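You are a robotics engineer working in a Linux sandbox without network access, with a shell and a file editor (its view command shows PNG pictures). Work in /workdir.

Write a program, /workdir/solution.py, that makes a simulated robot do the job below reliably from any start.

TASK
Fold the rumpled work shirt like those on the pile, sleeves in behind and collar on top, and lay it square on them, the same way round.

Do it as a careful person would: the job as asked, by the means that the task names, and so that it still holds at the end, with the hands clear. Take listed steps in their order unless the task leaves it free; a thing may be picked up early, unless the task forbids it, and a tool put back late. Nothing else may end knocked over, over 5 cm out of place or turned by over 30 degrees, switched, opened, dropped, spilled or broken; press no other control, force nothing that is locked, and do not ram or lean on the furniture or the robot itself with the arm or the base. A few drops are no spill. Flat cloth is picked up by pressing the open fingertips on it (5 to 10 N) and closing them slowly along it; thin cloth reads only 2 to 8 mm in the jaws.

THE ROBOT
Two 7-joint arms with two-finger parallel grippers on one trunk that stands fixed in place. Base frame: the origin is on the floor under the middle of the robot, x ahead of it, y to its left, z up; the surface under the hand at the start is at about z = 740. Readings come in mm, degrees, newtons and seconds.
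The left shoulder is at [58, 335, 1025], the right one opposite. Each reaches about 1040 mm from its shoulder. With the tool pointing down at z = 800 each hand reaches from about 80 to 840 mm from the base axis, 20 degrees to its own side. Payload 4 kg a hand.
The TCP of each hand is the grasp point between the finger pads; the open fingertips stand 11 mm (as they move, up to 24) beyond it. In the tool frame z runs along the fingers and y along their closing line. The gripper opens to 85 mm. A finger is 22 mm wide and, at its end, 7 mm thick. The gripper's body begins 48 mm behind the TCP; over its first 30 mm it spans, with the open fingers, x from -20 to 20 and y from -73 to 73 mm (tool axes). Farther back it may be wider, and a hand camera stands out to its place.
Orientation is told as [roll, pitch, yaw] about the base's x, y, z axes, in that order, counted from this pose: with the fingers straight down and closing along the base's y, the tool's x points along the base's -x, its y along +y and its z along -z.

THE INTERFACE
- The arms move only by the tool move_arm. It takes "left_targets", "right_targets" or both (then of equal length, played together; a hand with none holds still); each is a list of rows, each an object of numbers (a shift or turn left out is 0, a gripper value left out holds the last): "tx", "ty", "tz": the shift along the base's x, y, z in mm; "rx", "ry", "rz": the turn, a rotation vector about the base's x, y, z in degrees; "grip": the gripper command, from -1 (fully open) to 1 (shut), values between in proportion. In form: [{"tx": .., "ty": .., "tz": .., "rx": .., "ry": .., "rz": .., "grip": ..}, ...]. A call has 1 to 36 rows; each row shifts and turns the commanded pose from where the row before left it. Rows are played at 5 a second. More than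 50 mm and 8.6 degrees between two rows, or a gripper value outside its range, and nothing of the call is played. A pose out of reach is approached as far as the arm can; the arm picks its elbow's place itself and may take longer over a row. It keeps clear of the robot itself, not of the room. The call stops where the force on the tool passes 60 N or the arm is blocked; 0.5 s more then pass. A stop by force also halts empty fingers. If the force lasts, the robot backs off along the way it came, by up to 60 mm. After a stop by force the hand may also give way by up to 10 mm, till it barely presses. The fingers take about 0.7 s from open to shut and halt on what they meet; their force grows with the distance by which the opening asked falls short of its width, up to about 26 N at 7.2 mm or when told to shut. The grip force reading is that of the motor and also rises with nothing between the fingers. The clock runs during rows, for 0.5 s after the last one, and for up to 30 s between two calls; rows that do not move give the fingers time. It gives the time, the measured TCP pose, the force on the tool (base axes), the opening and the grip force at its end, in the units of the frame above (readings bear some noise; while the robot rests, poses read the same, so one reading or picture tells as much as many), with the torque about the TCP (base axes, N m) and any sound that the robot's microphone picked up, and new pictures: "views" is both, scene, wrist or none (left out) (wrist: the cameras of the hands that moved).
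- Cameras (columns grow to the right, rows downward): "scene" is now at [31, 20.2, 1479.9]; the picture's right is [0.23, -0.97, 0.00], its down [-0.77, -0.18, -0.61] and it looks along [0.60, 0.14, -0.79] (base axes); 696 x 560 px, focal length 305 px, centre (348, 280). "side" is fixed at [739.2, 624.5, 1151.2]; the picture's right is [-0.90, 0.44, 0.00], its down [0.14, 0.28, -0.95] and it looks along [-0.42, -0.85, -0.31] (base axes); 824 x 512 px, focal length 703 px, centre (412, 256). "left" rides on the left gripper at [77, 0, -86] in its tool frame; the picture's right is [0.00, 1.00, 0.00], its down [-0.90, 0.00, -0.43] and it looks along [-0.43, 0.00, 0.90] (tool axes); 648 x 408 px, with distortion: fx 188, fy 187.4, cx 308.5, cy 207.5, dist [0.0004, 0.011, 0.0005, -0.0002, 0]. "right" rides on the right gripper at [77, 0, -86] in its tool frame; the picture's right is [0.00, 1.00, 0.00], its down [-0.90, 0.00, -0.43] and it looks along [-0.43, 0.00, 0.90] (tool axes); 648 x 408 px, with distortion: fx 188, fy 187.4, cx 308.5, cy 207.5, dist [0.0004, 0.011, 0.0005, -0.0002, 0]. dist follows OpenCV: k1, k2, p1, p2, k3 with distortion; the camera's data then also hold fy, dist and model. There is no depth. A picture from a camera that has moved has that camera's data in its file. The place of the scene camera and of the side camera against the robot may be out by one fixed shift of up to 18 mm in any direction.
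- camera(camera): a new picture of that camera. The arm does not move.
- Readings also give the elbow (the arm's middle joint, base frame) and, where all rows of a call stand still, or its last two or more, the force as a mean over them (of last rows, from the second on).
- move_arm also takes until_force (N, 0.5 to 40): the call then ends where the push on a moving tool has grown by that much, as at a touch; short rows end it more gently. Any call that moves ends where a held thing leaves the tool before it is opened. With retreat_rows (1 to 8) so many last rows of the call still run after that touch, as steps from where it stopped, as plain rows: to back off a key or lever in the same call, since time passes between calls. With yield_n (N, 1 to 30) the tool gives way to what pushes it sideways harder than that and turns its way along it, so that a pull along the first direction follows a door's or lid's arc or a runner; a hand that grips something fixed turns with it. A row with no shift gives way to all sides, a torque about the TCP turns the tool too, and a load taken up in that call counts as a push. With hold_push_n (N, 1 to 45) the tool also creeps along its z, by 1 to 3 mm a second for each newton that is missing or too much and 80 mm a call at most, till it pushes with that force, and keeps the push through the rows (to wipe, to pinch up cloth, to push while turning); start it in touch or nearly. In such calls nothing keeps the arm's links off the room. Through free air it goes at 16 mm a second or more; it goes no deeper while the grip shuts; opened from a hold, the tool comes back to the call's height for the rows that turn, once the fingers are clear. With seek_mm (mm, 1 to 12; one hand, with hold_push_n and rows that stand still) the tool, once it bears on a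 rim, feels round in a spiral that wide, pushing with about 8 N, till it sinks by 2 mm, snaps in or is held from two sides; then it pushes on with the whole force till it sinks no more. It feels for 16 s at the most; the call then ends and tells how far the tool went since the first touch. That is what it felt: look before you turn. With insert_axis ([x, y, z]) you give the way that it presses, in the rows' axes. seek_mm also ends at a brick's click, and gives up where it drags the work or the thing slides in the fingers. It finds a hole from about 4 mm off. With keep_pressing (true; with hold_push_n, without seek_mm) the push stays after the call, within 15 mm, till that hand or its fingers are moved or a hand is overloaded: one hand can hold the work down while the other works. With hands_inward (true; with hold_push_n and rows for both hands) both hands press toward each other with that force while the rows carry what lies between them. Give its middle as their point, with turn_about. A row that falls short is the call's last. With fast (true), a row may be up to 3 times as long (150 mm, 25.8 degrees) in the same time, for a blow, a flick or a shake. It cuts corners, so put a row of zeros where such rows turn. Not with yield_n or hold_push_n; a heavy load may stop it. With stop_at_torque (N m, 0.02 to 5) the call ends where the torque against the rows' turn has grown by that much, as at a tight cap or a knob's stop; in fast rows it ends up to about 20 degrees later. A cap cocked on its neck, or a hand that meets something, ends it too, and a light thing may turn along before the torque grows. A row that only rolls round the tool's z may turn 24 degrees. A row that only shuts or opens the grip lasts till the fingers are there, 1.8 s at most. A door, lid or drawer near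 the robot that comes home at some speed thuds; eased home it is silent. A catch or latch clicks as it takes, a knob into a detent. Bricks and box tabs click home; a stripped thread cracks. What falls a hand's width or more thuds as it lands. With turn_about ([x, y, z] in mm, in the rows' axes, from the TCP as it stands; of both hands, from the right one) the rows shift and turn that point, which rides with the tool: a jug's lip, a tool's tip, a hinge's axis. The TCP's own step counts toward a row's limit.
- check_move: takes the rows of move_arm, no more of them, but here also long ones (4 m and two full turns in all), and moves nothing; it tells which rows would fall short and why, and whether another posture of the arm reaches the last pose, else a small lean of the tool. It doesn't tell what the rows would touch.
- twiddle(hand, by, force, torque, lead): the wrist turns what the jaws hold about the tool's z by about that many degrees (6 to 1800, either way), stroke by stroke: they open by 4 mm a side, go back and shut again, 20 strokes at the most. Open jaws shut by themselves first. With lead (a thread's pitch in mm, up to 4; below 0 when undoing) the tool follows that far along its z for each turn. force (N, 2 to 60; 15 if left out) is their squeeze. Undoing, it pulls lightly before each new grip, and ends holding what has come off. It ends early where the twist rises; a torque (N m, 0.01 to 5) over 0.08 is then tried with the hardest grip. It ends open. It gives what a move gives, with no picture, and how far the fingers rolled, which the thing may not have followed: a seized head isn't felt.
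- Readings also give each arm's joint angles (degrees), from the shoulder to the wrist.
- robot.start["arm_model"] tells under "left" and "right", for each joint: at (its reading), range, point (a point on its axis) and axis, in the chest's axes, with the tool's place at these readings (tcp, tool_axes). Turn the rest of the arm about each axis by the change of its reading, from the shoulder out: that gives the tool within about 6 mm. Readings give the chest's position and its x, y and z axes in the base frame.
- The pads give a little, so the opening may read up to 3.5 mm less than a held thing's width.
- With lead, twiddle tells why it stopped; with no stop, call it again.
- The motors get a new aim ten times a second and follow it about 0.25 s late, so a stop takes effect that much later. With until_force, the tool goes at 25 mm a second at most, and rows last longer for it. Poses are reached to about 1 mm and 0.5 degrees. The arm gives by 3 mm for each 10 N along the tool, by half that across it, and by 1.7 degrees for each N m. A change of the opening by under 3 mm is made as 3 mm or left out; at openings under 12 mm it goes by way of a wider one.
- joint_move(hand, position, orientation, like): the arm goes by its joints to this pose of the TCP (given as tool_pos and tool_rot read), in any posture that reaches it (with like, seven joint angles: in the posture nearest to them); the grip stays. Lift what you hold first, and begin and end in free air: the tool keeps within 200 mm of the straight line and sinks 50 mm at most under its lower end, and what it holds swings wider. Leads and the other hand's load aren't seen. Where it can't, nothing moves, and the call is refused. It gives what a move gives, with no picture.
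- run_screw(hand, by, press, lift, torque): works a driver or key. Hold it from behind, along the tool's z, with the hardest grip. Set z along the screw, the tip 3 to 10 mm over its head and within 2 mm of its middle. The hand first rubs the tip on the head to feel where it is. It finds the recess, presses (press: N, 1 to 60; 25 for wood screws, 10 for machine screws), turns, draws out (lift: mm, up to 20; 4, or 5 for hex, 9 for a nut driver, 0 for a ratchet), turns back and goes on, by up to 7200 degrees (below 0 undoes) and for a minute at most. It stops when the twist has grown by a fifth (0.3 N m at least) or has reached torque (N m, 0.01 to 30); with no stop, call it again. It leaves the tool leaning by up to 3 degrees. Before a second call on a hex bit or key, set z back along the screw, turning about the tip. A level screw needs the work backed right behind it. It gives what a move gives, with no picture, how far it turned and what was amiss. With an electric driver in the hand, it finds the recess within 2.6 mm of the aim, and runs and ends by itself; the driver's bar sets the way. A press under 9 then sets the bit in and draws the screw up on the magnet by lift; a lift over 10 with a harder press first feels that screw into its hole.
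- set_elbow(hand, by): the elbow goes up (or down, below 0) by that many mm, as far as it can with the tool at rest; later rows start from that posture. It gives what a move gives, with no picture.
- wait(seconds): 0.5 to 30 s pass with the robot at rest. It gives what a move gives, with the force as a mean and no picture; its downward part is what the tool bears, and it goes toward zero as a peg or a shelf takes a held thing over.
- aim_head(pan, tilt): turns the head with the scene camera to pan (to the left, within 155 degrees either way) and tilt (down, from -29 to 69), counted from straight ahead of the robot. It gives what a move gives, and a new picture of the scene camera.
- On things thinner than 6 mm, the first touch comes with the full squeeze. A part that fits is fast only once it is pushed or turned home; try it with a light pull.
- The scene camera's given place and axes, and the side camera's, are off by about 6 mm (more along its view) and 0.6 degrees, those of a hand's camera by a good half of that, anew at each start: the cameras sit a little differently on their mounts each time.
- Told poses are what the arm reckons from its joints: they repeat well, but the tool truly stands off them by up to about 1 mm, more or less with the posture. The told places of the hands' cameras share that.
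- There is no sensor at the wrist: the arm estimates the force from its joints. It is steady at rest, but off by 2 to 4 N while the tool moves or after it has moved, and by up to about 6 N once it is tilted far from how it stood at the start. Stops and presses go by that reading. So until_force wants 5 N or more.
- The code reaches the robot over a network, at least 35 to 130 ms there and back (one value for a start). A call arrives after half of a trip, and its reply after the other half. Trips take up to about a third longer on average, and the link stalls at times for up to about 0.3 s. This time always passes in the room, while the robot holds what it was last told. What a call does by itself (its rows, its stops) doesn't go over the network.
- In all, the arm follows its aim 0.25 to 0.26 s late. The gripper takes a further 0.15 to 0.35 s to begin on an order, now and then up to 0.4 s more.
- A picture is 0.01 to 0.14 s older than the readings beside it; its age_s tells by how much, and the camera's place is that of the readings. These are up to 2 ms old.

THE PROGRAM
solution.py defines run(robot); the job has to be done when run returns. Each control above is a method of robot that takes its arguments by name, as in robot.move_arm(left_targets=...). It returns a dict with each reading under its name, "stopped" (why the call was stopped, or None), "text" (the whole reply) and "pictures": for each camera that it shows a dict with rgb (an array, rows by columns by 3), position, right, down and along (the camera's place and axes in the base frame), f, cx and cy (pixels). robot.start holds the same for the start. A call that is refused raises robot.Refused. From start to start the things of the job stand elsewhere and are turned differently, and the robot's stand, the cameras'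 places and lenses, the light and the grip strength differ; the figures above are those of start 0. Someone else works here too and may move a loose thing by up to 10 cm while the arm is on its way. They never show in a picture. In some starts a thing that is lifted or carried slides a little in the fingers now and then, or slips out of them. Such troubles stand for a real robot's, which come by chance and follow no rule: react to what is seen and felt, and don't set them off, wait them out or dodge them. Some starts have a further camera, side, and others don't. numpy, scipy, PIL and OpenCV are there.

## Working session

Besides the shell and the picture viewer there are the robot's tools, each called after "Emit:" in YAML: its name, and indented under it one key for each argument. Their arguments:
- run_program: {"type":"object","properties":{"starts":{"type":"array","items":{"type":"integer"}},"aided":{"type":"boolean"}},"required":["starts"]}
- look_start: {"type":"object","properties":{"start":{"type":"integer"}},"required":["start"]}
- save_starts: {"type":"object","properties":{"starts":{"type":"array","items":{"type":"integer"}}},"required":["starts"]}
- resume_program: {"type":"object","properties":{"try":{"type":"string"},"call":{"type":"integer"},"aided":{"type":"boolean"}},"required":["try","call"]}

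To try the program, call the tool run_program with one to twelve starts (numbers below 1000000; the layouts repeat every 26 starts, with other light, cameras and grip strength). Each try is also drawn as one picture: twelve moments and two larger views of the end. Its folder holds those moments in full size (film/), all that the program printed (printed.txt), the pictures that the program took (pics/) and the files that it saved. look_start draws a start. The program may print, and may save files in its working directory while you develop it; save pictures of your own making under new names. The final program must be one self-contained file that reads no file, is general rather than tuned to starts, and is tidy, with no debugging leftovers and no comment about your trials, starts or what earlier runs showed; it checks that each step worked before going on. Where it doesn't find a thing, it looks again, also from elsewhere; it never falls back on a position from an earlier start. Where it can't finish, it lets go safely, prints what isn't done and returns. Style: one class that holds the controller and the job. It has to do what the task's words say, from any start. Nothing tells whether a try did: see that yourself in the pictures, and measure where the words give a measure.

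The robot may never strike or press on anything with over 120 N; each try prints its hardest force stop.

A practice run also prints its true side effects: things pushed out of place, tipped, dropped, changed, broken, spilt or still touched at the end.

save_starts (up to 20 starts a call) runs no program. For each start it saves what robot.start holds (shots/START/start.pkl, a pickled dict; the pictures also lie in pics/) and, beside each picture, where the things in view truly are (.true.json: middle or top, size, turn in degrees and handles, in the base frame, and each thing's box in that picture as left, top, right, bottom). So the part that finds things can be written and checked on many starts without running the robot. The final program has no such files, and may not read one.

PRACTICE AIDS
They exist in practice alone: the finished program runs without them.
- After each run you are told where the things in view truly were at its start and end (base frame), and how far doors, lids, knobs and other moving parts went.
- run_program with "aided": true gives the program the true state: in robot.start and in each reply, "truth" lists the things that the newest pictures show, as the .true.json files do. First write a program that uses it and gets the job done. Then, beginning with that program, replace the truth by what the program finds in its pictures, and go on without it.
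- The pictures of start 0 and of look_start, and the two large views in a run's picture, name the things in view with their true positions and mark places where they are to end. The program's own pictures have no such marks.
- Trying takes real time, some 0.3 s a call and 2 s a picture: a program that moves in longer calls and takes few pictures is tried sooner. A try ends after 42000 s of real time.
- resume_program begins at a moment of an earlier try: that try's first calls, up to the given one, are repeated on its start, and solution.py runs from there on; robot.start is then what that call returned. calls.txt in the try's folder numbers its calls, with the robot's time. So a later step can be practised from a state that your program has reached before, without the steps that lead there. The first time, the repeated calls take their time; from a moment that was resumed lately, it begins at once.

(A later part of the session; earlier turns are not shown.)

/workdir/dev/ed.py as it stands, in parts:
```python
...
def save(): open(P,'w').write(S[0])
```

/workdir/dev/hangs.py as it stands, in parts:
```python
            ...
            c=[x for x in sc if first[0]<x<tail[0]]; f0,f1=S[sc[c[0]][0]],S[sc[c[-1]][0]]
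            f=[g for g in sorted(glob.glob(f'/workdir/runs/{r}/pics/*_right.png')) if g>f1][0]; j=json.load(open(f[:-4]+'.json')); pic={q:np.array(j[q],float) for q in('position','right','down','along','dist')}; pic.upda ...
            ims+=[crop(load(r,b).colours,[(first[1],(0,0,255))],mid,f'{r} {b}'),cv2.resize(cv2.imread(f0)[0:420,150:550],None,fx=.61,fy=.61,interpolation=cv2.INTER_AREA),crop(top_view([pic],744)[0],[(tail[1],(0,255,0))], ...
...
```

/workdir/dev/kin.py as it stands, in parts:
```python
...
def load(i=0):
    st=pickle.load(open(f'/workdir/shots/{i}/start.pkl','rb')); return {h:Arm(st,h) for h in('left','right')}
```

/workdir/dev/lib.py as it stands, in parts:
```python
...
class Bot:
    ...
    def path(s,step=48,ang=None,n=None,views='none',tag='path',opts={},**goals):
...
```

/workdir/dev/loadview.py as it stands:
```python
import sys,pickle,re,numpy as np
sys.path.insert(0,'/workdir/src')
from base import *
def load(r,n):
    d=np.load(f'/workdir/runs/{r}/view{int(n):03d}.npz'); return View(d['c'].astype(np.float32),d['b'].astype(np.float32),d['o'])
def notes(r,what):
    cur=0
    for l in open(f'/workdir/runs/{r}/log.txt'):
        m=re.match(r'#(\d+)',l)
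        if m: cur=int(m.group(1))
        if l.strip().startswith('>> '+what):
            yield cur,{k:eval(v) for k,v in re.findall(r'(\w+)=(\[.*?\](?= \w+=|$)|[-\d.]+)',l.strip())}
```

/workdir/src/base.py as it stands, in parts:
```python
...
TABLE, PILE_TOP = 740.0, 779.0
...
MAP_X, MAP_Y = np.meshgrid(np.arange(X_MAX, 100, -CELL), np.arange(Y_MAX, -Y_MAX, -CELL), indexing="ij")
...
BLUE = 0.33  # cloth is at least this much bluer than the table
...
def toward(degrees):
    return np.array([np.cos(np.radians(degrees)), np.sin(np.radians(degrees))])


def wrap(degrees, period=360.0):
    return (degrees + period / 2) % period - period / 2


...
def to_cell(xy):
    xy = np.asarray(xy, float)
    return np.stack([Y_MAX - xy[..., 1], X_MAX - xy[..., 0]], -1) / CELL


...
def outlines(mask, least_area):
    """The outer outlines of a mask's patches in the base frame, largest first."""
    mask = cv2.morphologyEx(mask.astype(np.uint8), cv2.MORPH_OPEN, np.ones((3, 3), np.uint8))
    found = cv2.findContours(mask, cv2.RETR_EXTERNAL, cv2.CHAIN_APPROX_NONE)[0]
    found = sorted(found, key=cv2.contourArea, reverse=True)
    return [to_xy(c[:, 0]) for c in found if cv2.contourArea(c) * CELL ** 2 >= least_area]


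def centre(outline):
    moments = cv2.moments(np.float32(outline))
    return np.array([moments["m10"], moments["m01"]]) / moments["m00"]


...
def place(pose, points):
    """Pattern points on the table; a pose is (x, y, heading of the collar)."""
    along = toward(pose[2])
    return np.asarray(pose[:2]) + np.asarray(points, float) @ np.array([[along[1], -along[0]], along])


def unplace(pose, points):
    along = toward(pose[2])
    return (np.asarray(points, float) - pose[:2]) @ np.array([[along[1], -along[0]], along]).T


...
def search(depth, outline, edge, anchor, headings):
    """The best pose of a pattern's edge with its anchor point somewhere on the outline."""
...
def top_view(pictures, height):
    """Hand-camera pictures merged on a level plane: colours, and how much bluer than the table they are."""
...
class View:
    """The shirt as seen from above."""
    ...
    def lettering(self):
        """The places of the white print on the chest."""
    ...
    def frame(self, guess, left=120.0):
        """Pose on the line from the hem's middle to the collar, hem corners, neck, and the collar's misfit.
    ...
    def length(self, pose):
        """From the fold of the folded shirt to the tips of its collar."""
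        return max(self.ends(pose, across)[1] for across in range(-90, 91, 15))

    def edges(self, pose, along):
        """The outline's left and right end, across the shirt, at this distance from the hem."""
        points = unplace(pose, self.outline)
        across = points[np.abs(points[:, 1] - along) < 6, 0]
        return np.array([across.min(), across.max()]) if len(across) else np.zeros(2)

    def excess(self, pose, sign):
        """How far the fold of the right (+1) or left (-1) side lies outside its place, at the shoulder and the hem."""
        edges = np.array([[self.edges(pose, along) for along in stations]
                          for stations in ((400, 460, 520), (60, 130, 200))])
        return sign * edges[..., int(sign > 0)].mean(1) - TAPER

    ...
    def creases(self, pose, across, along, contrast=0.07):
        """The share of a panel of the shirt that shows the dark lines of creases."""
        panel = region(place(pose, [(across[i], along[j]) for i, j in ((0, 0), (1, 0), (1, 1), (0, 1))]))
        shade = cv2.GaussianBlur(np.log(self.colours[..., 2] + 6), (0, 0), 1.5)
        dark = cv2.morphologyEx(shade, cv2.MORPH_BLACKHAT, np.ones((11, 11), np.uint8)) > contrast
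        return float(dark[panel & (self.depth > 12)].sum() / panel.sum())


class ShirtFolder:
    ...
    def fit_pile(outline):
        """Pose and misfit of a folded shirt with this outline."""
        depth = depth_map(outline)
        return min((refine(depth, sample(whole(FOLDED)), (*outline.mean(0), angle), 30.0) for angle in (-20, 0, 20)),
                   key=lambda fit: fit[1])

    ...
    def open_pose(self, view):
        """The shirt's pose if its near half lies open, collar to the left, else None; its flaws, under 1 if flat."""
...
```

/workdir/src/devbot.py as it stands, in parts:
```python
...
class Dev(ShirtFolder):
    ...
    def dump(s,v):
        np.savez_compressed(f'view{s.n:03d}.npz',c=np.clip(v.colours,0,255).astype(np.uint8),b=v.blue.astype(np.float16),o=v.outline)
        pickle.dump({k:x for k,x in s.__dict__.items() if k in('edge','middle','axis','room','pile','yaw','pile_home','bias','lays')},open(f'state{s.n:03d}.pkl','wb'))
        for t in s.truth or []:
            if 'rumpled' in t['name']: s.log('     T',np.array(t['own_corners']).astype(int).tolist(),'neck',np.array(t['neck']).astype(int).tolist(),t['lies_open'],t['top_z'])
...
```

View /workdir/view/h2.png

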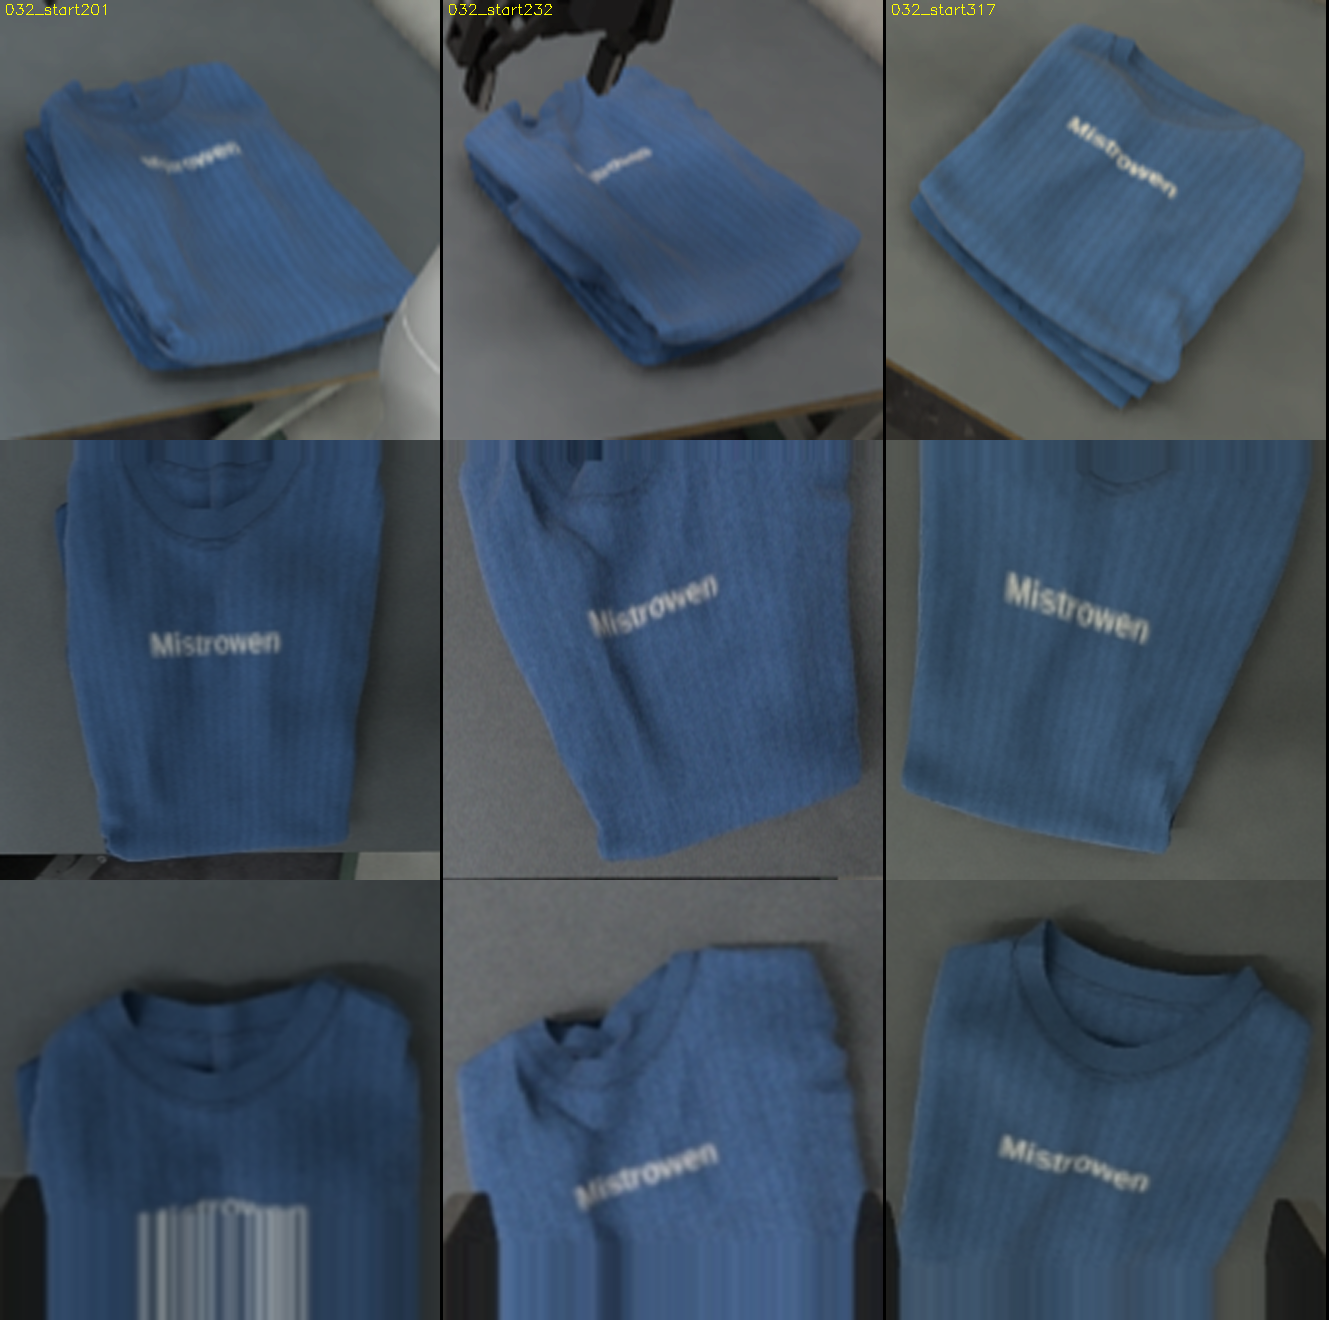

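View /workdir/view/h.png

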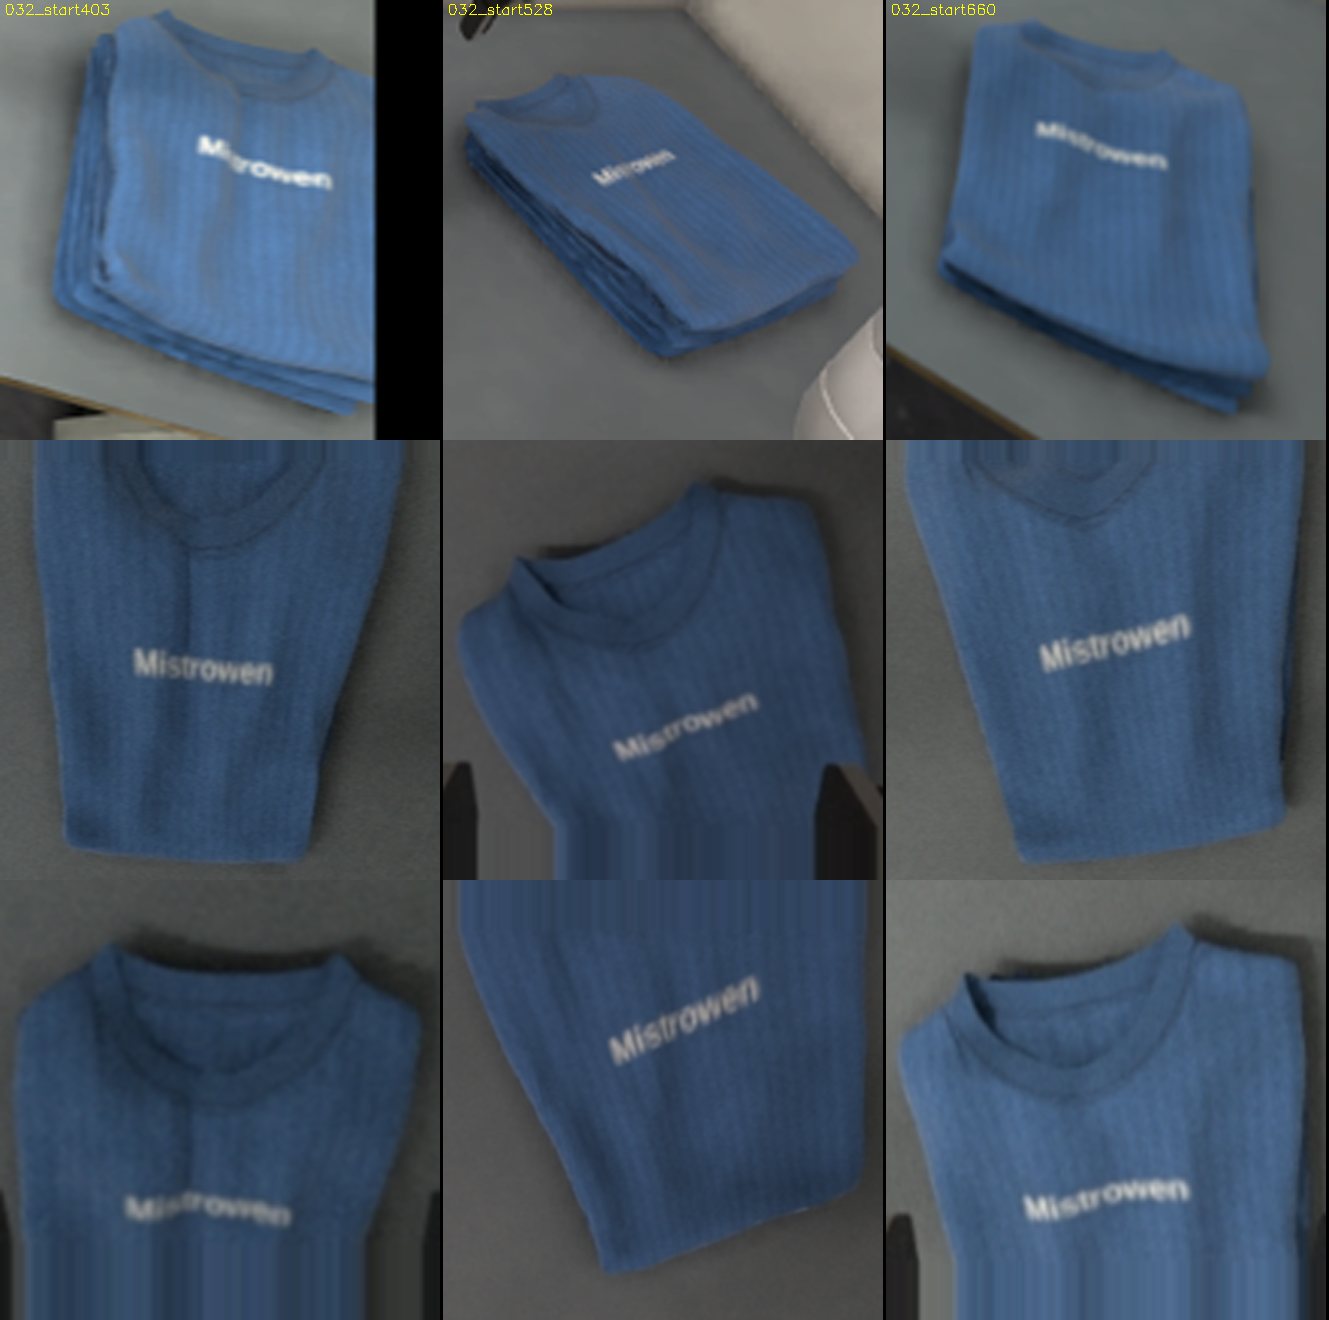

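```bash
cd /workdir && cat dev/folds.py | head -30; ls runs/032_start232/pics/*_right.png | sed 's/.*\///; s/_right.png//' | tr '\n' ' '; echo; ls runs/032_start232/pics/*_left.png | sed 's/.*\///; s/_left.png//' | tr '\n' ' '; cat runs/032_start232/pics/007_right.json; head -12 runs/032_start232/calls.txt
```

```text
# folds.py out RUN... : for each side fold: view before, scene at the end of the arc, view after; all in the shirt's frame
import sys,json,cv2,re,glob,numpy as np
sys.path.insert(0,'/workdir/src'); sys.path.insert(0,'/workdir/dev')
from loadview import *; from montage import montage
S=1.35
A,B=np.meshgrid(np.arange(290,-300,-S),np.arange(700,-50,-S),indexing='ij')
def grid(o,t):
    for c in(130,0,-130): o[int((290-c)/S),::4]=(0,255,255)
    cv2.putText(o,t,(4,14),0,.5,(0,255,255),1); return o
def top(r,n,xy):
    v=load(r,n); c=to_cell(xy).astype(np.float32)
    return np.ascontiguousarray(np.clip((cv2.remap(v.colours,c,None,cv2.INTER_CUBIC)[...,::-1]-20)*1.6,0,255).astype(np.uint8))
def scene(r,k,xy):
    f=sorted(glob.glob(f'/workdir/runs/{r}/pics/*_scene.png'))[1:][k][:-4]; j=json.load(open(f+'.json')); im=cv2.imread(f+'.png')
    pic={k:np.array(j[k],float) for k in('position','right','down','along')}; pic.update(f=j['f'],cx=j['cx'],cy=j['cy'])
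    u,v,_=project(pic,np.dstack([xy,np.full(A.shape,745.)])); return np.clip((cv2.remap(im,u,v,cv2.INTER_CUBIC)-10.)*1.6,0,255).astype(np.uint8)
def scenes(r):
    k=-1; out={}
    for l in open(f'/workdir/runs/{r}/log.txt'):
        m=re.match(r'#(\d+) \S+ (\w+)<?(\w*)\((\d+)',l)
        if not m: continue
        a,b=m.group(2),m.group(3)
        if a=='prepare' and m.group(4)=='0': k+=1
        elif a in('lay','fold_over','fold_hem','stack','put_down','lay_by_diagonal','pinch_tail') and int(m.group(4)): k+=1; out[int(m.group(1))]=(k,a)
    return out
if __name__=='__main__':
  ims=[]
  for a in sys.argv[2:]:
    r,which=a.split('/'); sc=scenes(r); views=sorted(int(f[-7:-4]) for f in glob.glob(f'/workdir/runs/{r}/view*.npz'))
    N=list(notes(r,'sides'))
000 005 006 007 009 011 016 022 023 037 039 051 060 062 075 083 085 096 098 108 110 124 125 139 140 155 156 166 167 175 176 178 179 190 191 204 206 212 213 214 215 225 226 229 230 232 233 243 244 246 247 257 266 267 277 286 287 296 305 306 320 321 329 330 342 343 354 355 362 363 365 366 377 378 395 396 403 404 405 406 416 417 419 420 421 422 430 431 433 434 444 452 453 464 473 474 486 487 495 505 506 514 523 524 536 537 549 550 560 561 571 572 575 576 587 588 603 604 611 612 620 621 
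000 005 006 022 023 027 032 037 039 060 062 083 085 096 098 108 110 124 125 139 140 155 156 166 167 175 176 212 213 225 226 246 247 266 267 286 287 305 306 320 321 329 330 342 343 354 355 362 363 403 404 416 417 433 434 452 453 473 474 486 487 505 506 523 524 536 537 549 550 560 561 571 572 {"position": [590.9, -545.3, 1183.8], "right": [0.0042, -1.0, -0.0096], "down": [-0.9063, -0.0078, 0.4224], "along": [-0.4225, 0.0069, -0.9064], "f": 188.0, "cx": 308.5, "cy": 207.5, "fy": 187.4, "dist": [0.0004, 0.011, 0.0005, -0.0002, 0], "model": "radial", "age_s": 0.03}1 8.2 s joint_move
2 16.2 s joint_move
3 17.9 s move_arm
4 20.4 s move_arm
5 22.1 s move_arm
6 23.3 s move_arm
7 24.8 s move_arm
8 27.7 s move_arm
9 29.1 s set_elbow
10 31.2 s move_arm
11 32.7 s set_elbow
12 34.9 s move_arm
```

```bash
cd /workdir && cat > dev/fin.py <<'E'
# fin.py RUN... : for final builds: bare pile fit, then each check view of the stack, rectified in the pile's frame; with the package before it
import sys,json,glob,os; sys.path.insert(0,'/workdir/src')
from base import *
def pic(f):
    j=json.load(open(f[:-4]+'.json')); p={k:(np.array(v,float) if isinstance(v,list) else v) for k,v in j.items()}; p['rgb']=cv2.imread(f)[...,::-1].copy(); return p
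def groups(r):
    R={int(os.path.basename(f).split('_')[0]):f for f in glob.glob(f'/workdir/runs/{r}/pics/*_right.png')}
    L={int(os.path.basename(f).split('_')[0]):f for f in glob.glob(f'/workdir/runs/{r}/pics/*_left.png')}
    ks=sorted(R)[1:]; out=[]; i=0
    while i<len(ks)-1:
        a,b=ks[i:i+2]
        if b-a<=2 and (a in L)==(b in L): out.append((b,[R[a],R[b]]+([L[a],L[b]] if a in L else []))); i+=2
        else: i+=1
    return out
def rect(fs,pose,z,t,w=185,h=215):
    B,A=np.meshgrid(np.arange(h,-h,-1.),np.arange(-w,w,1.),indexing='ij'); xy=place(np.array(pose),np.dstack([A,B]).reshape(-1,2)).reshape(A.shape+(2,))
    c=top_view([pic(f) for f in fs],z)[0]; o=cv2.remap(c,to_cell(xy).astype(np.float32),None,cv2.INTER_CUBIC)[...,::-1]
    o=np.clip(o*150/np.median(o[100:300,100:270,0]),0,255).astype(np.uint8).copy()
    for c in(143,-143): o[::4,int(w+c)]=(0,255,255)
    for c in(186,-186): o[int(h+c),::4]=(0,255,255)
    cv2.putText(o,t,(4,14),0,.5,(0,0,255),1); return o
def patch(fs,z,near=None):
    P=[pic(f) for f in fs]; c,b=top_view(P,z); near=np.mean([p['position'][:2] for p in P],0) if near is None else near
    os_=outlines(b>BLUE,50000); return View(c,b,min(os_,key=lambda o:abs(centre(o)[1]-near[1]))) if os_ else None
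if __name__=='__main__':
  ims=[]
  for r in sys.argv[1:]:
    G=groups(r); calls={int(l.split()[0]):float(l.split()[1]) for l in open(f'/workdir/runs/{r}/calls.txt')}
    for i,(n,fs) in enumerate(G):
        # a check view: a right-only scan that follows a right-only scan after a long two-arm stretch, itself after a survey
        if len(fs)==2 and i>3 and len(G[i-1][1])==2 and 10<=n-G[i-1][0]<=30:
            v0=patch(G[i-1][1],PILE_TOP-6); pose,cost=ShirtFolder.fit_pile(v0.outline); v=patch(fs,PILE_TOP+10,pose)
            l0,l1=(unplace(pose,x.lettering()) for x in(v0,v))
            if len(l1)<40 or np.linalg.norm(centre(v.outline)-centre(v0.outline))>35 or any(abs(n-m)<45 for m in globals().setdefault('done',{}).get(r,[])): continue
            done.setdefault(r,[]).append(n)
            o=unplace(pose,v.outline); print(r,n,f'pilecost {cost:.1f} extent across {o[:,0].min():.0f}..{o[:,0].max():.0f} along {o[:,1].min():.0f}..{o[:,1].max():.0f} print {l1.mean(0).round()} (pile {l0.mean(0).round()})')
            ims.append(rect(fs,pose,PILE_TOP+16,f'{r} {n}'))
  while len(ims)%4: ims.append(ims[0]*0)
  cv2.imwrite('/workdir/view/h.png',np.vstack([np.hstack(ims[i:i+4]) for i in range(0,len(ims),4)]))
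E
python dev/fin.py $(cd runs; ls -d 032_*)
```

```text
032_start201 144 pilecost 4.2 extent across -151..156 along -205..193 print [-3. 35.] (pile [-9. -3.])
032_start232 206 pilecost 1.8 extent across -152..156 along -187..203 print [-16.  32.] (pile [-7. -4.])
032_start232 396 pilecost 1.4 extent across -156..153 along -192..200 print [-8. 21.] (pile [-7. -4.])
032_start232 604 pilecost 1.5 extent across -155..158 along -198..197 print [-16.  36.] (pile [-7. -4.])
032_start317 134 pilecost 2.4 extent across -145..146 along -185..195 print [-12.  15.] (pile [-6. -6.])
032_start403 142 pilecost 2.6 extent across -139..139 along -179..195 print [-1.  9.] (pile [-7. -7.])
032_start528 136 pilecost 2.0 extent across -154..147 along -176..196 print [-4. 16.] (pile [-8. -4.])
032_start660 138 pilecost 2.4 extent across -151..142 along -184..194 print [-16.  12.] (pile [-7. -3.])
```

View /workdir/view/h.png

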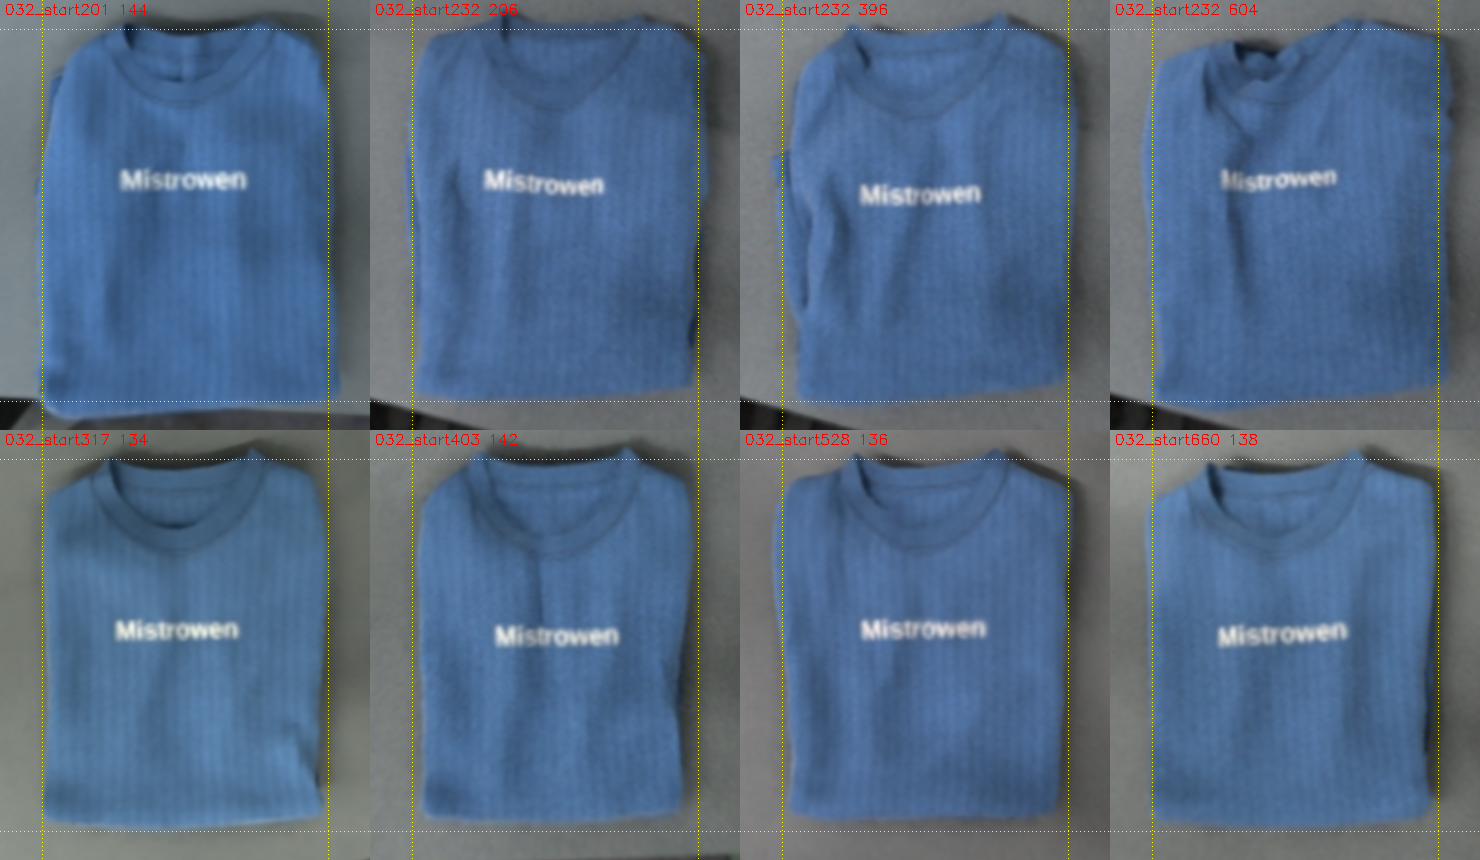

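```bash
cd /workdir && cat > dev/fin2.py <<'E'
# fin2.py RUN:n ... : the last surveys before call n of a final-build run (half folded, strip, package)
import sys; sys.path.insert(0,'/workdir/dev')
from fin import *
rows=[]
for a in sys.argv[1:]:
    r,n=a.split(':'); G=[g for g in groups(r) if len(g[1])==4 and g[0]<int(n)][-3:]; ims=[]
    for (m,fs),z in zip(G,(4,7,12)):
        P=[pic(f) for f in fs]; c,b=top_view(P,TABLE+z); mid=np.mean([p['position'][1] for p in P])
        o=min(outlines((b>BLUE)&(MAP_Y>mid-372),50000),key=lambda o:abs(centre(o)[1]-mid)); v=View(c,b,o); ce=centre(o)
        top=o[:,1].max(); A,B=np.meshgrid(np.arange(ce[0]+(270 if z==4 else 200),ce[0]-(330 if z==4 else 200),-1.5 if z==4 else -1.),np.arange(top+20,top-(400 if z==12 else 690),-1.5 if z==4 else -1.),indexing='ij')
        im=np.clip((cv2.remap(c,to_cell(np.dstack([A,B])).astype(np.float32),None,cv2.INTER_CUBIC)[...,::-1]-15)*1.5,0,255).astype(np.uint8).copy()[:400]
        cv2.putText(im,f'{r} {m}',(4,14),0,.5,(0,255,255),1); ims.append(im)
        if z==4:
            pose,fl=ShirtFolder.open_pose(None,v) if False else (None,0)
            class R: start={}
            s=ShirtFolder(R); pose,fl=s.open_pose(v); print(a,'flaws',round(fl,2),'excess',v.excess(pose,1).round(),'neck',unplace(pose,v.frame(pose,200)[2][:2]).round())
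        elif z==7: print('    strip',[v.edges(pose,x).round().tolist() for x in(40,150,300,450,570)],'neck',unplace(pose,v.frame(pose)[2][:2]).round(),round(v.frame(pose)[3],1))
    rows.append(np.hstack(ims))
W=max(x.shape[1] for x in rows); cv2.imwrite('/workdir/view/h.png',np.vstack([np.pad(x,((0,3),(0,W-x.shape[1]),(0,0))) for x in rows]))
E
python dev/fin2.py 032_start201:144 032_start232:206 032_start232:396 032_start232:604 032_start403:142
```

```text
032_start201:144 flaws 0.5 excess [ 9. 14.] neck [ -0. 650.]
    strip [[-143.0, 137.0], [-149.0, 145.0], [-148.0, 143.0], [-146.0, 140.0], [-142.0, 136.0]] neck [ -8. 650.] 1.4
032_start232:206 flaws 0.43 excess [ -1. -11.] neck [  0. 656.]
    strip [[-149.0, 113.0], [-142.0, 118.0], [-132.0, 122.0], [-132.0, 132.0], [-132.0, 140.0]] neck [ -1. 653.] 1.6
032_start232:396 flaws 0.31 excess [-8.  3.] neck [  0. 653.]
    strip [[-125.0, 131.0], [-130.0, 132.0], [-128.0, 135.0], [-132.0, 131.0], [-133.0, 125.0]] neck [  0. 653.] 1.2
032_start232:604 flaws 0.61 excess [ 5. -6.] neck [ -0. 638.]
    strip [[-139.0, 120.0], [-149.0, 126.0], [-159.0, 138.0], [-155.0, 143.0], [-155.0, 146.0]] neck [ -1. 638.] 1.9
032_start403:142 flaws 0.53 excess [-13.  -8.] neck [ -0. 666.]
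    strip [[-126.0, 116.0], [-129.0, 123.0], [-130.0, 122.0], [-138.0, 118.0], [-137.0, 120.0]] neck [ -7. 660.] 1.3
```

View /workdir/view/h.png

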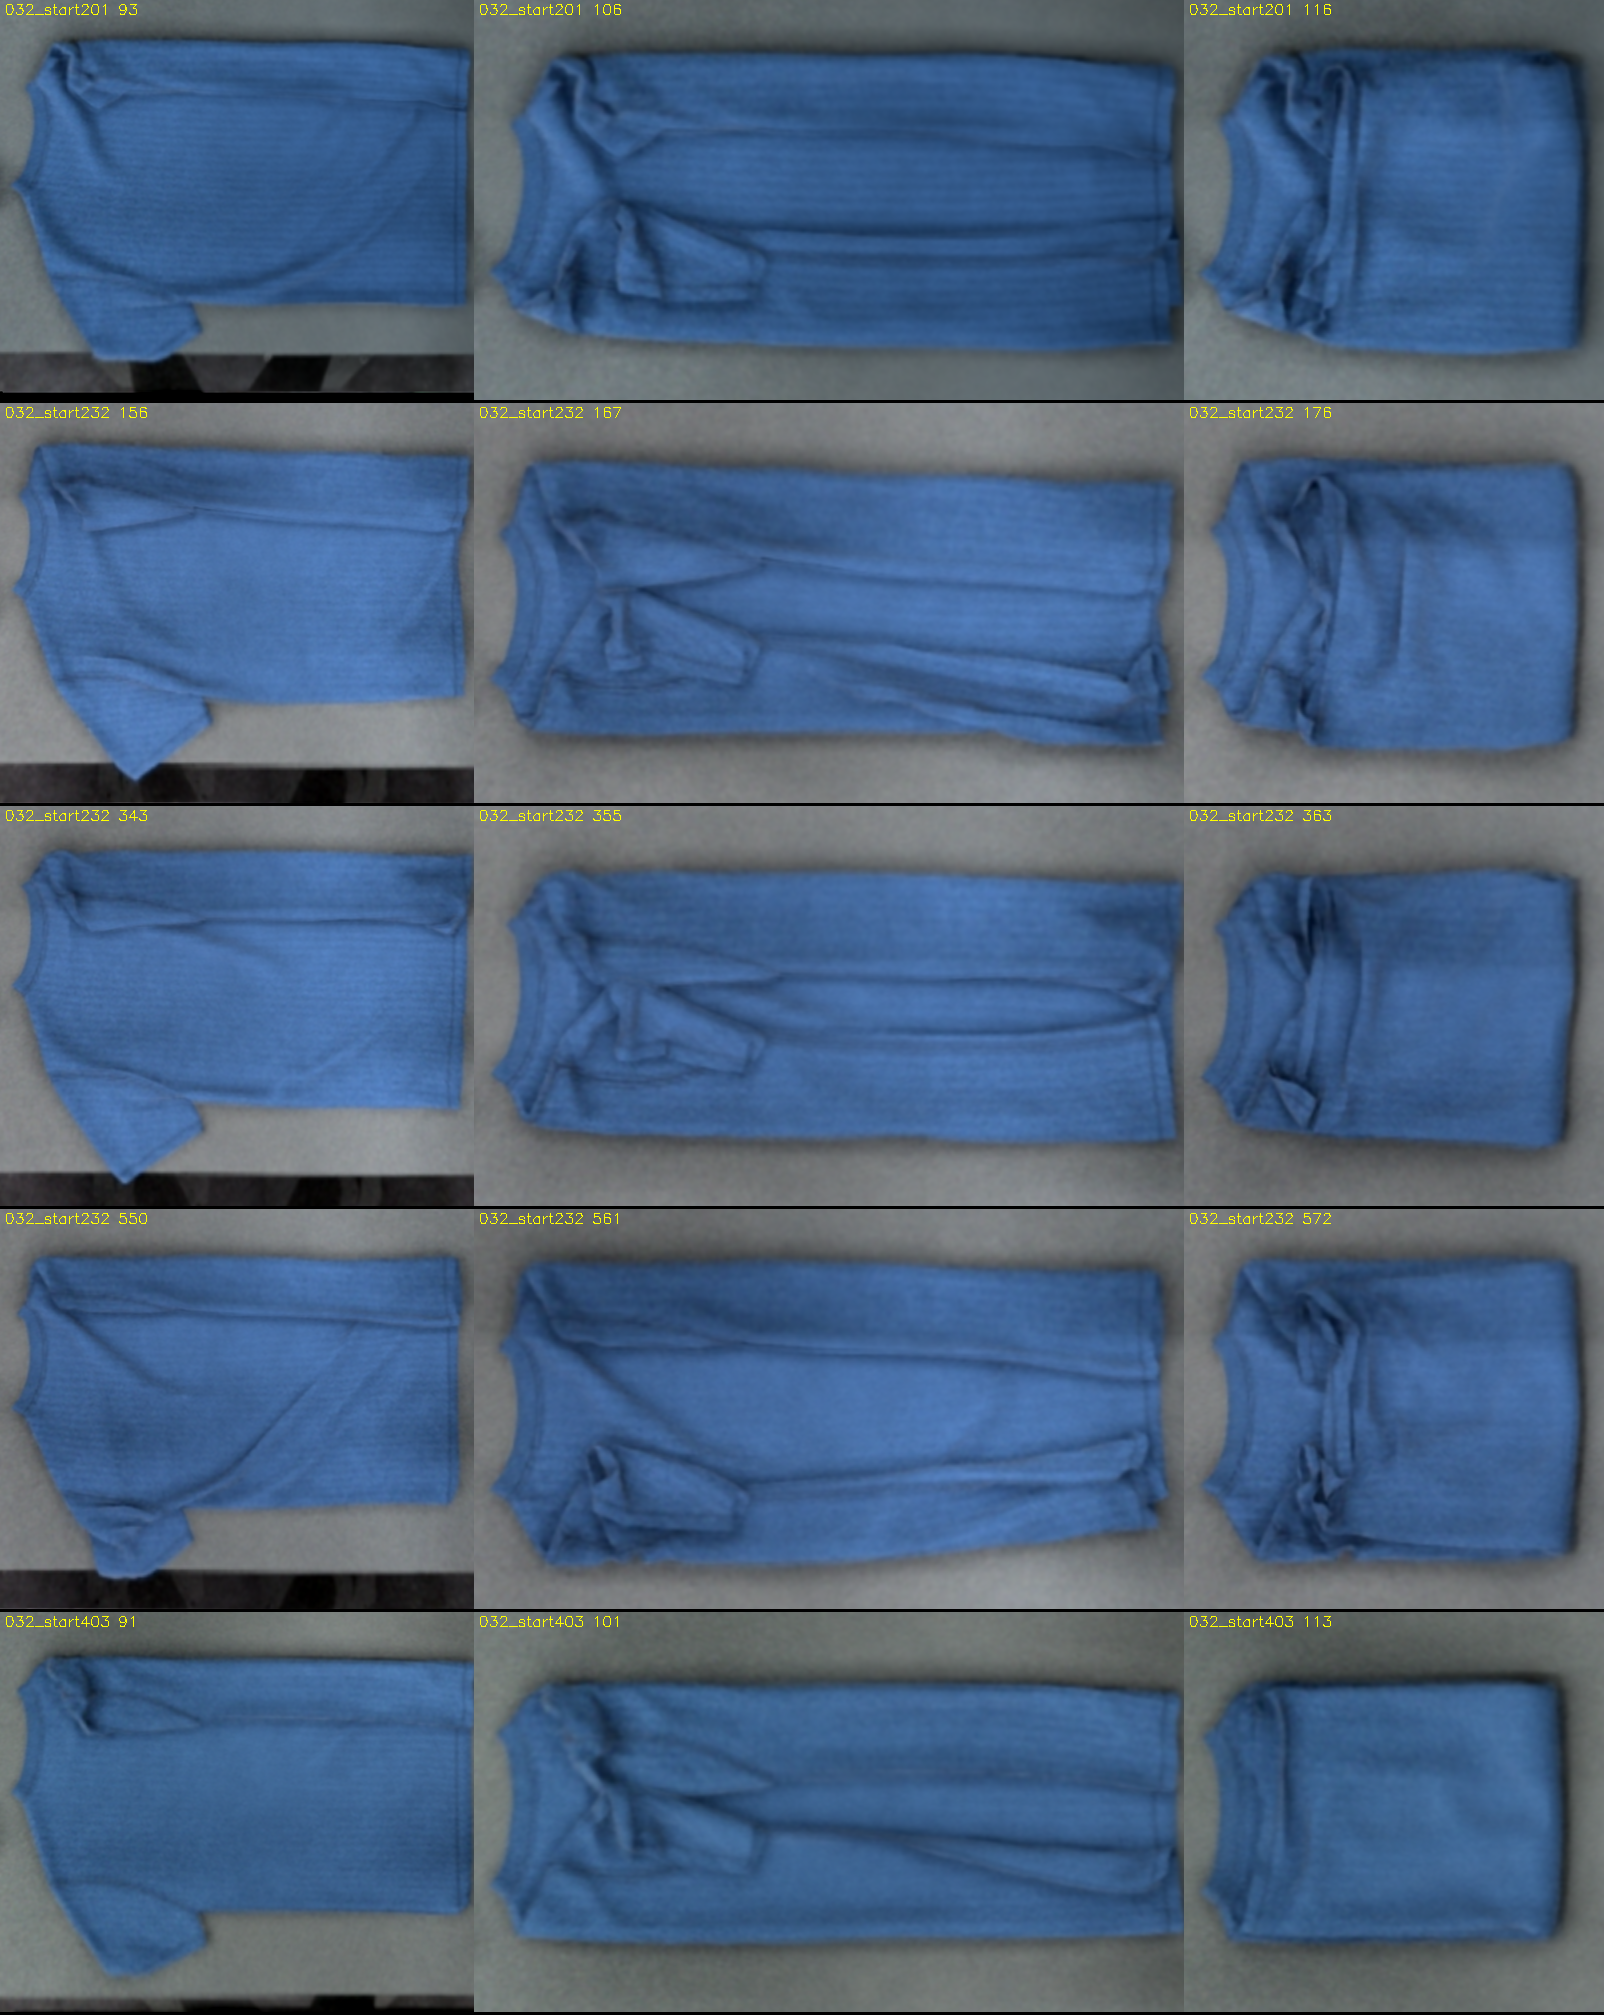

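```bash
cd /workdir && cat > dev/lenfit.py <<'E'
import sys; sys.path.insert(0,'/workdir/dev')
from loadview import *
import fin,glob,os
D=[]
for d in sorted(glob.glob('runs/029_*')+glob.glob('runs/03[01]_*')):
    r=os.path.basename(d); L=[l for l in open(d+'/log.txt') if l.startswith('#')]
    tip=lambda l:(np.array(eval(re.search(r'L(\[.*?\])',l).group(1)))+eval(re.search(r'R(\[.*?\])',l).group(1)))/2
    num=lambda l:int(re.match(r'#(\d+)',l).group(1))
    for n,k in notes(r,'package'):
        ns,ks=[x for x in notes(r,'sides') if x[0]<n][-1]
        v=load(r,ns); pose=v.frame(np.array(ks['pose']))[0]; pose,_,neck,_=v.frame(pose); length=np.linalg.norm(neck[:2]-pose[:2])
        seg=[l for l in L if ns<num(l)<=n]; c=[l for l in seg if re.search(r'\] fold_hem<',l)]; p=[l for l in seg if 'pinch<take' in l][-1]
        drag=len(c)>1; reach=(tip(c[-1])-tip(c[0] if drag else p))[:2]@toward(pose[2])+12*drag
        pk=load(r,n).length(np.array(k['pose'])); tips=v.length(pose)
        D.append((r,length,tips,drag,reach,pk))
class R: start={}
for a,off,pk,drag in[('032_start201:144',42,377,0),('032_start232:206',42,369,0),('032_start232:396',42,364,0),('032_start232:604',42,372,0),('032_start403:142',42,352,0),('032_start528:136',42,356,0),('032_start317:134',14,363,1),('032_start660:138',14,355,1)]:
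    r,n=a.split(':'); G=[g for g in fin.groups(r) if len(g[1])==4 and g[0]<int(n)][-3:]; V=[]
    for (m,fs),z in zip(G[:2],(4,7)):
        P=[fin.pic(f) for f in fs]; c,b=top_view(P,TABLE+z); mid=np.mean([p['position'][1] for p in P])
        V.append(View(c,b,min(outlines((b>BLUE)&(MAP_Y>mid-372),50000),key=lambda o:abs(centre(o)[1]-mid))))
    pose=ShirtFolder(R).open_pose(V[0])[0]; v=V[1]; pose=v.frame(pose)[0]; pose,_,neck,_=v.frame(pose); length=np.linalg.norm(neck[:2]-pose[:2])
    D.append((a,length,v.length(pose),drag,2*(length+17-376)-off,pk))
for x in D: print(f'{x[0]:18s} len {x[1]:.0f} tips {x[2]:.0f} drag {x[3]:d} reach {x[4]:.0f} pkg {x[5]:.0f}')
A=np.array([x[1:] for x in D],float); np.save('/tmp/len.npy',A)
for name,X in(('len',np.column_stack([np.ones(len(A)),A[:,0]-660,A[:,2],A[:,3]-570])),('tips',np.column_stack([np.ones(len(A)),A[:,1]-680,A[:,2],A[:,3]-570])),('none',np.column_stack([np.ones(len(A)),A[:,2],A[:,3]-570]))):
    c=np.linalg.lstsq(X,A[:,4],rcond=None)[0]; print(name,c.round(2),'rms',np.std(X@c-A[:,4]).round(1),'max',np.abs(X@c-A[:,4]).max().round(1))
E
python dev/lenfit.py
```

```text
029_start124       len 656 tips 681 drag 0 reach 566 pkg 357
029_start28        len 662 tips 680 drag 0 reach 577 pkg 353
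029_start35        len 662 tips 683 drag 1 reach 605 pkg 341
029_start70        len 660 tips 684 drag 1 reach 601 pkg 359
029_start77        len 655 tips 674 drag 1 reach 591 pkg 352
030_start110       len 658 tips 682 drag 0 reach 571 pkg 358
030_start125       len 667 tips 695 drag 0 reach 586 pkg 356
030_start142       len 650 tips 676 drag 0 reach 554 pkg 351
030_start55        len 666 tips 687 drag 1 reach 614 pkg 347
030_start62        len 662 tips 682 drag 1 reach 606 pkg 365
031_start26        len 668 tips 688 drag 1 reach 617 pkg 347
031_start30        len 658 tips 684 drag 0 reach 569 pkg 354
031_start33        len 670 tips 689 drag 1 reach 623 pkg 337
031_start39        len 658 tips 681 drag 1 reach 597 pkg 344
031_start41        len 669 tips 689 drag 0 reach 591 pkg 342
031_start42        len 669 tips 687 drag 1 reach 626 pkg 341
031_start43        len 667 tips 684 drag 1 reach 616 pkg 342
031_start45        len 653 tips 680 drag 0 reach 560 pkg 362
031_start49        len 667 tips 686 drag 0 reach 588 pkg 349
031_start66        len 666 tips 684 drag 1 reach 613 pkg 345
031_start83        len 662 tips 679 drag 1 reach 606 pkg 349
032_start201:144   len 649 tips 676 drag 0 reach 538 pkg 377
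032_start232:206   len 649 tips 670 drag 0 reach 538 pkg 369
032_start232:396   len 656 tips 682 drag 0 reach 553 pkg 364
032_start232:604   len 640 tips 665 drag 0 reach 520 pkg 372
032_start403:142   len 666 tips 686 drag 0 reach 573 pkg 352
032_start528:136   len 673 tips 693 drag 0 reach 587 pkg 356
032_start317:134   len 657 tips 682 drag 1 reach 581 pkg 363
032_start660:138   len 664 tips 686 drag 1 reach 596 pkg 355
len [355.78   0.62  14.72  -0.64] rms 5.4 max 16.2
tips [353.81   0.67  14.82  -0.6 ] rms 5.1 max 16.5
none [355.96   7.62  -0.4 ] rms 5.6 max 15.7
```

```bash
cd /workdir && cat > dev/collar.py <<'E'
import sys; sys.path.insert(0,'/workdir/dev')
from loadview import *
import fin,glob,os,pickle
S=[]
for d in sorted(glob.glob('runs/02[89]_*')+glob.glob('runs/03[01]_*')):
    r=os.path.basename(d)
    for n,k in notes(r,'placed'):
        if os.path.exists(f'{d}/view{n:03d}.npz'): S.append((f'{r}:{n}',load(r,n),pickle.load(open(f'{d}/state{n:03d}.pkl','rb'))['pile']))
for a in['032_start201:144','032_start232:206','032_start232:396','032_start232:604','032_start403:142','032_start528:136','032_start317:134','032_start660:138']:
    r,n=a.split(':'); G=fin.groups(r); i=[g[0] for g in G].index(int(n))
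    pose=ShirtFolder.fit_pile(fin.patch(G[i-1][1],PILE_TOP-6).outline)[0]; S.append((a,fin.patch(G[i][1],PILE_TOP+10,pose),pose))
pickle.dump([(a,v.colours.astype(np.uint8),v.blue.astype(np.float16),v.outline,p) for a,v,p in S],open('/tmp/placed.pkl','wb'))
for a,v,pose in S:
    l=unplace(pose,v.lettering())
    if len(l)<40: print(a,'no print'); continue
    y=l[:,1].mean()
    _,_,neck,cost=v.frame(np.append(place(pose,(0,y+168-640)),pose[2]),100)
    print(f"{a:18s} collar {cost:4.1f} at {unplace(pose,neck[:2]).round()} skew {wrap(neck[2]-pose[2]):5.1f} pleats",*[f"{v.creases(pose,(-105,105),y+np.array([22,75]),c):.3f}" for c in(.16,.12,.09)],' lower',*[f"{v.creases(pose,(-105,105),(-140,y-22),c):.3f}" for c in(.12,.07)])
E
python dev/collar.py
```

```text
028_start18:104    collar  4.1 at [-16. 172.] skew   7.5 pleats 0.031 0.057 0.097  lower 0.021 0.042
028_start21:119    collar  1.4 at [  4. 165.] skew   4.0 pleats 0.049 0.061 0.069  lower 0.042 0.091
028_start22:133    collar  2.1 at [ 11. 176.] skew  -0.4 pleats 0.002 0.044 0.084  lower 0.008 0.046
028_start25:114    collar  2.7 at [  5. 172.] skew   1.0 pleats 0.029 0.053 0.080  lower 0.018 0.072
028_start8:106     collar  2.9 at [ 13. 189.] skew  -0.0 pleats 0.052 0.065 0.092  lower 0.021 0.056
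029_start124:120   collar  2.0 at [-15. 179.] skew   5.7 pleats 0.000 0.000 0.000  lower 0.000 0.036
029_start28:121    collar  1.5 at [-13. 172.] skew   3.6 pleats 0.000 0.000 0.000  lower 0.000 0.046
029_start35:114    collar  1.9 at [ 14. 167.] skew   2.1 pleats 0.000 0.000 0.000  lower 0.000 0.009
029_start70:115    collar  1.7 at [  4. 164.] skew   1.1 pleats 0.000 0.000 0.000  lower 0.000 0.015
029_start77:104    collar  1.6 at [ 11. 176.] skew  -1.8 pleats 0.000 0.000 0.000  lower 0.011 0.081
030_start110:173   collar  1.8 at [ -2. 168.] skew   5.0 pleats 0.011 0.029 0.043  lower 0.000 0.035
030_start125:117   collar  3.6 at [-11. 169.] skew   8.9 pleats 0.094 0.112 0.126  lower 0.033 0.051
030_start142:164   collar  2.5 at [ 25. 175.] skew  -2.3 pleats 0.000 0.000 0.000  lower 0.000 0.005
030_start55:158    collar  3.7 at [-15. 168.] skew   3.6 pleats 0.031 0.051 0.061  lower 0.039 0.088
030_start62:142    collar  2.6 at [  6. 174.] skew  -0.7 pleats 0.000 0.004 0.037  lower 0.000 0.023
031_start26:121    collar  2.4 at [ -2. 161.] skew   1.3 pleats 0.000 0.000 0.000  lower 0.000 0.017
031_start30:115    collar  1.4 at [  2. 167.] skew   1.7 pleats 0.000 0.000 0.000  lower 0.000 0.012
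031_start33:116    collar  2.2 at [ -3. 166.] skew   0.1 pleats 0.000 0.000 0.000  lower 0.000 0.003
031_start39:163    collar  3.6 at [  2. 177.] skew  -3.4 pleats 0.000 0.001 0.017  lower 0.000 0.018
031_start41:111    collar  2.3 at [  5. 166.] skew   0.6 pleats 0.008 0.019 0.029  lower 0.057 0.099
031_start42:122    collar  3.4 at [  0. 170.] skew  -3.1 pleats 0.000 0.001 0.012  lower 0.013 0.052
031_start43:114    collar  1.9 at [ 13. 169.] skew  -0.2 pleats 0.000 0.000 0.000  lower 0.000 0.036
031_start45:112    collar  3.2 at [ -8. 175.] skew   5.1 pleats 0.000 0.000 0.000  lower 0.000 0.020
031_start49:115    collar  1.3 at [  8. 170.] skew   1.5 pleats 0.000 0.000 0.000  lower 0.001 0.007
031_start66:120    collar  1.4 at [ -8. 164.] skew   3.3 pleats 0.000 0.000 0.000  lower 0.000 0.006
031_start83:141    collar  3.6 at [-34. 176.] skew   3.8 pleats 0.000 0.000 0.000  lower 0.000 0.000
032_start201:144   collar  2.4 at [  8. 180.] skew   1.6 pleats 0.000 0.000 0.000  lower 0.000 0.009
032_start232:206   collar  2.6 at [ 15. 188.] skew   0.2 pleats 0.000 0.000 0.000  lower 0.008 0.050
032_start232:396   collar  2.0 at [  1. 180.] skew   3.9 pleats 0.000 0.000 0.002  lower 0.024 0.071
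032_start232:604   collar  2.9 at [-11. 171.] skew  10.6 pleats 0.003 0.023 0.051  lower 0.040 0.061
032_start403:142   collar  2.0 at [ -1. 177.] skew   0.7 pleats 0.001 0.031 0.052  lower 0.000 0.011
032_start528:136   collar  1.9 at [ -2. 176.] skew   1.4 pleats 0.000 0.000 0.005  lower 0.003 0.036
032_start317:134   collar  1.5 at [ -1. 175.] skew   3.5 pleats 0.000 0.000 0.000  lower 0.000 0.020
032_start660:138   collar  1.6 at [-11. 171.] skew   4.1 pleats 0.000 0.000 0.000  lower 0.000 0.008
```

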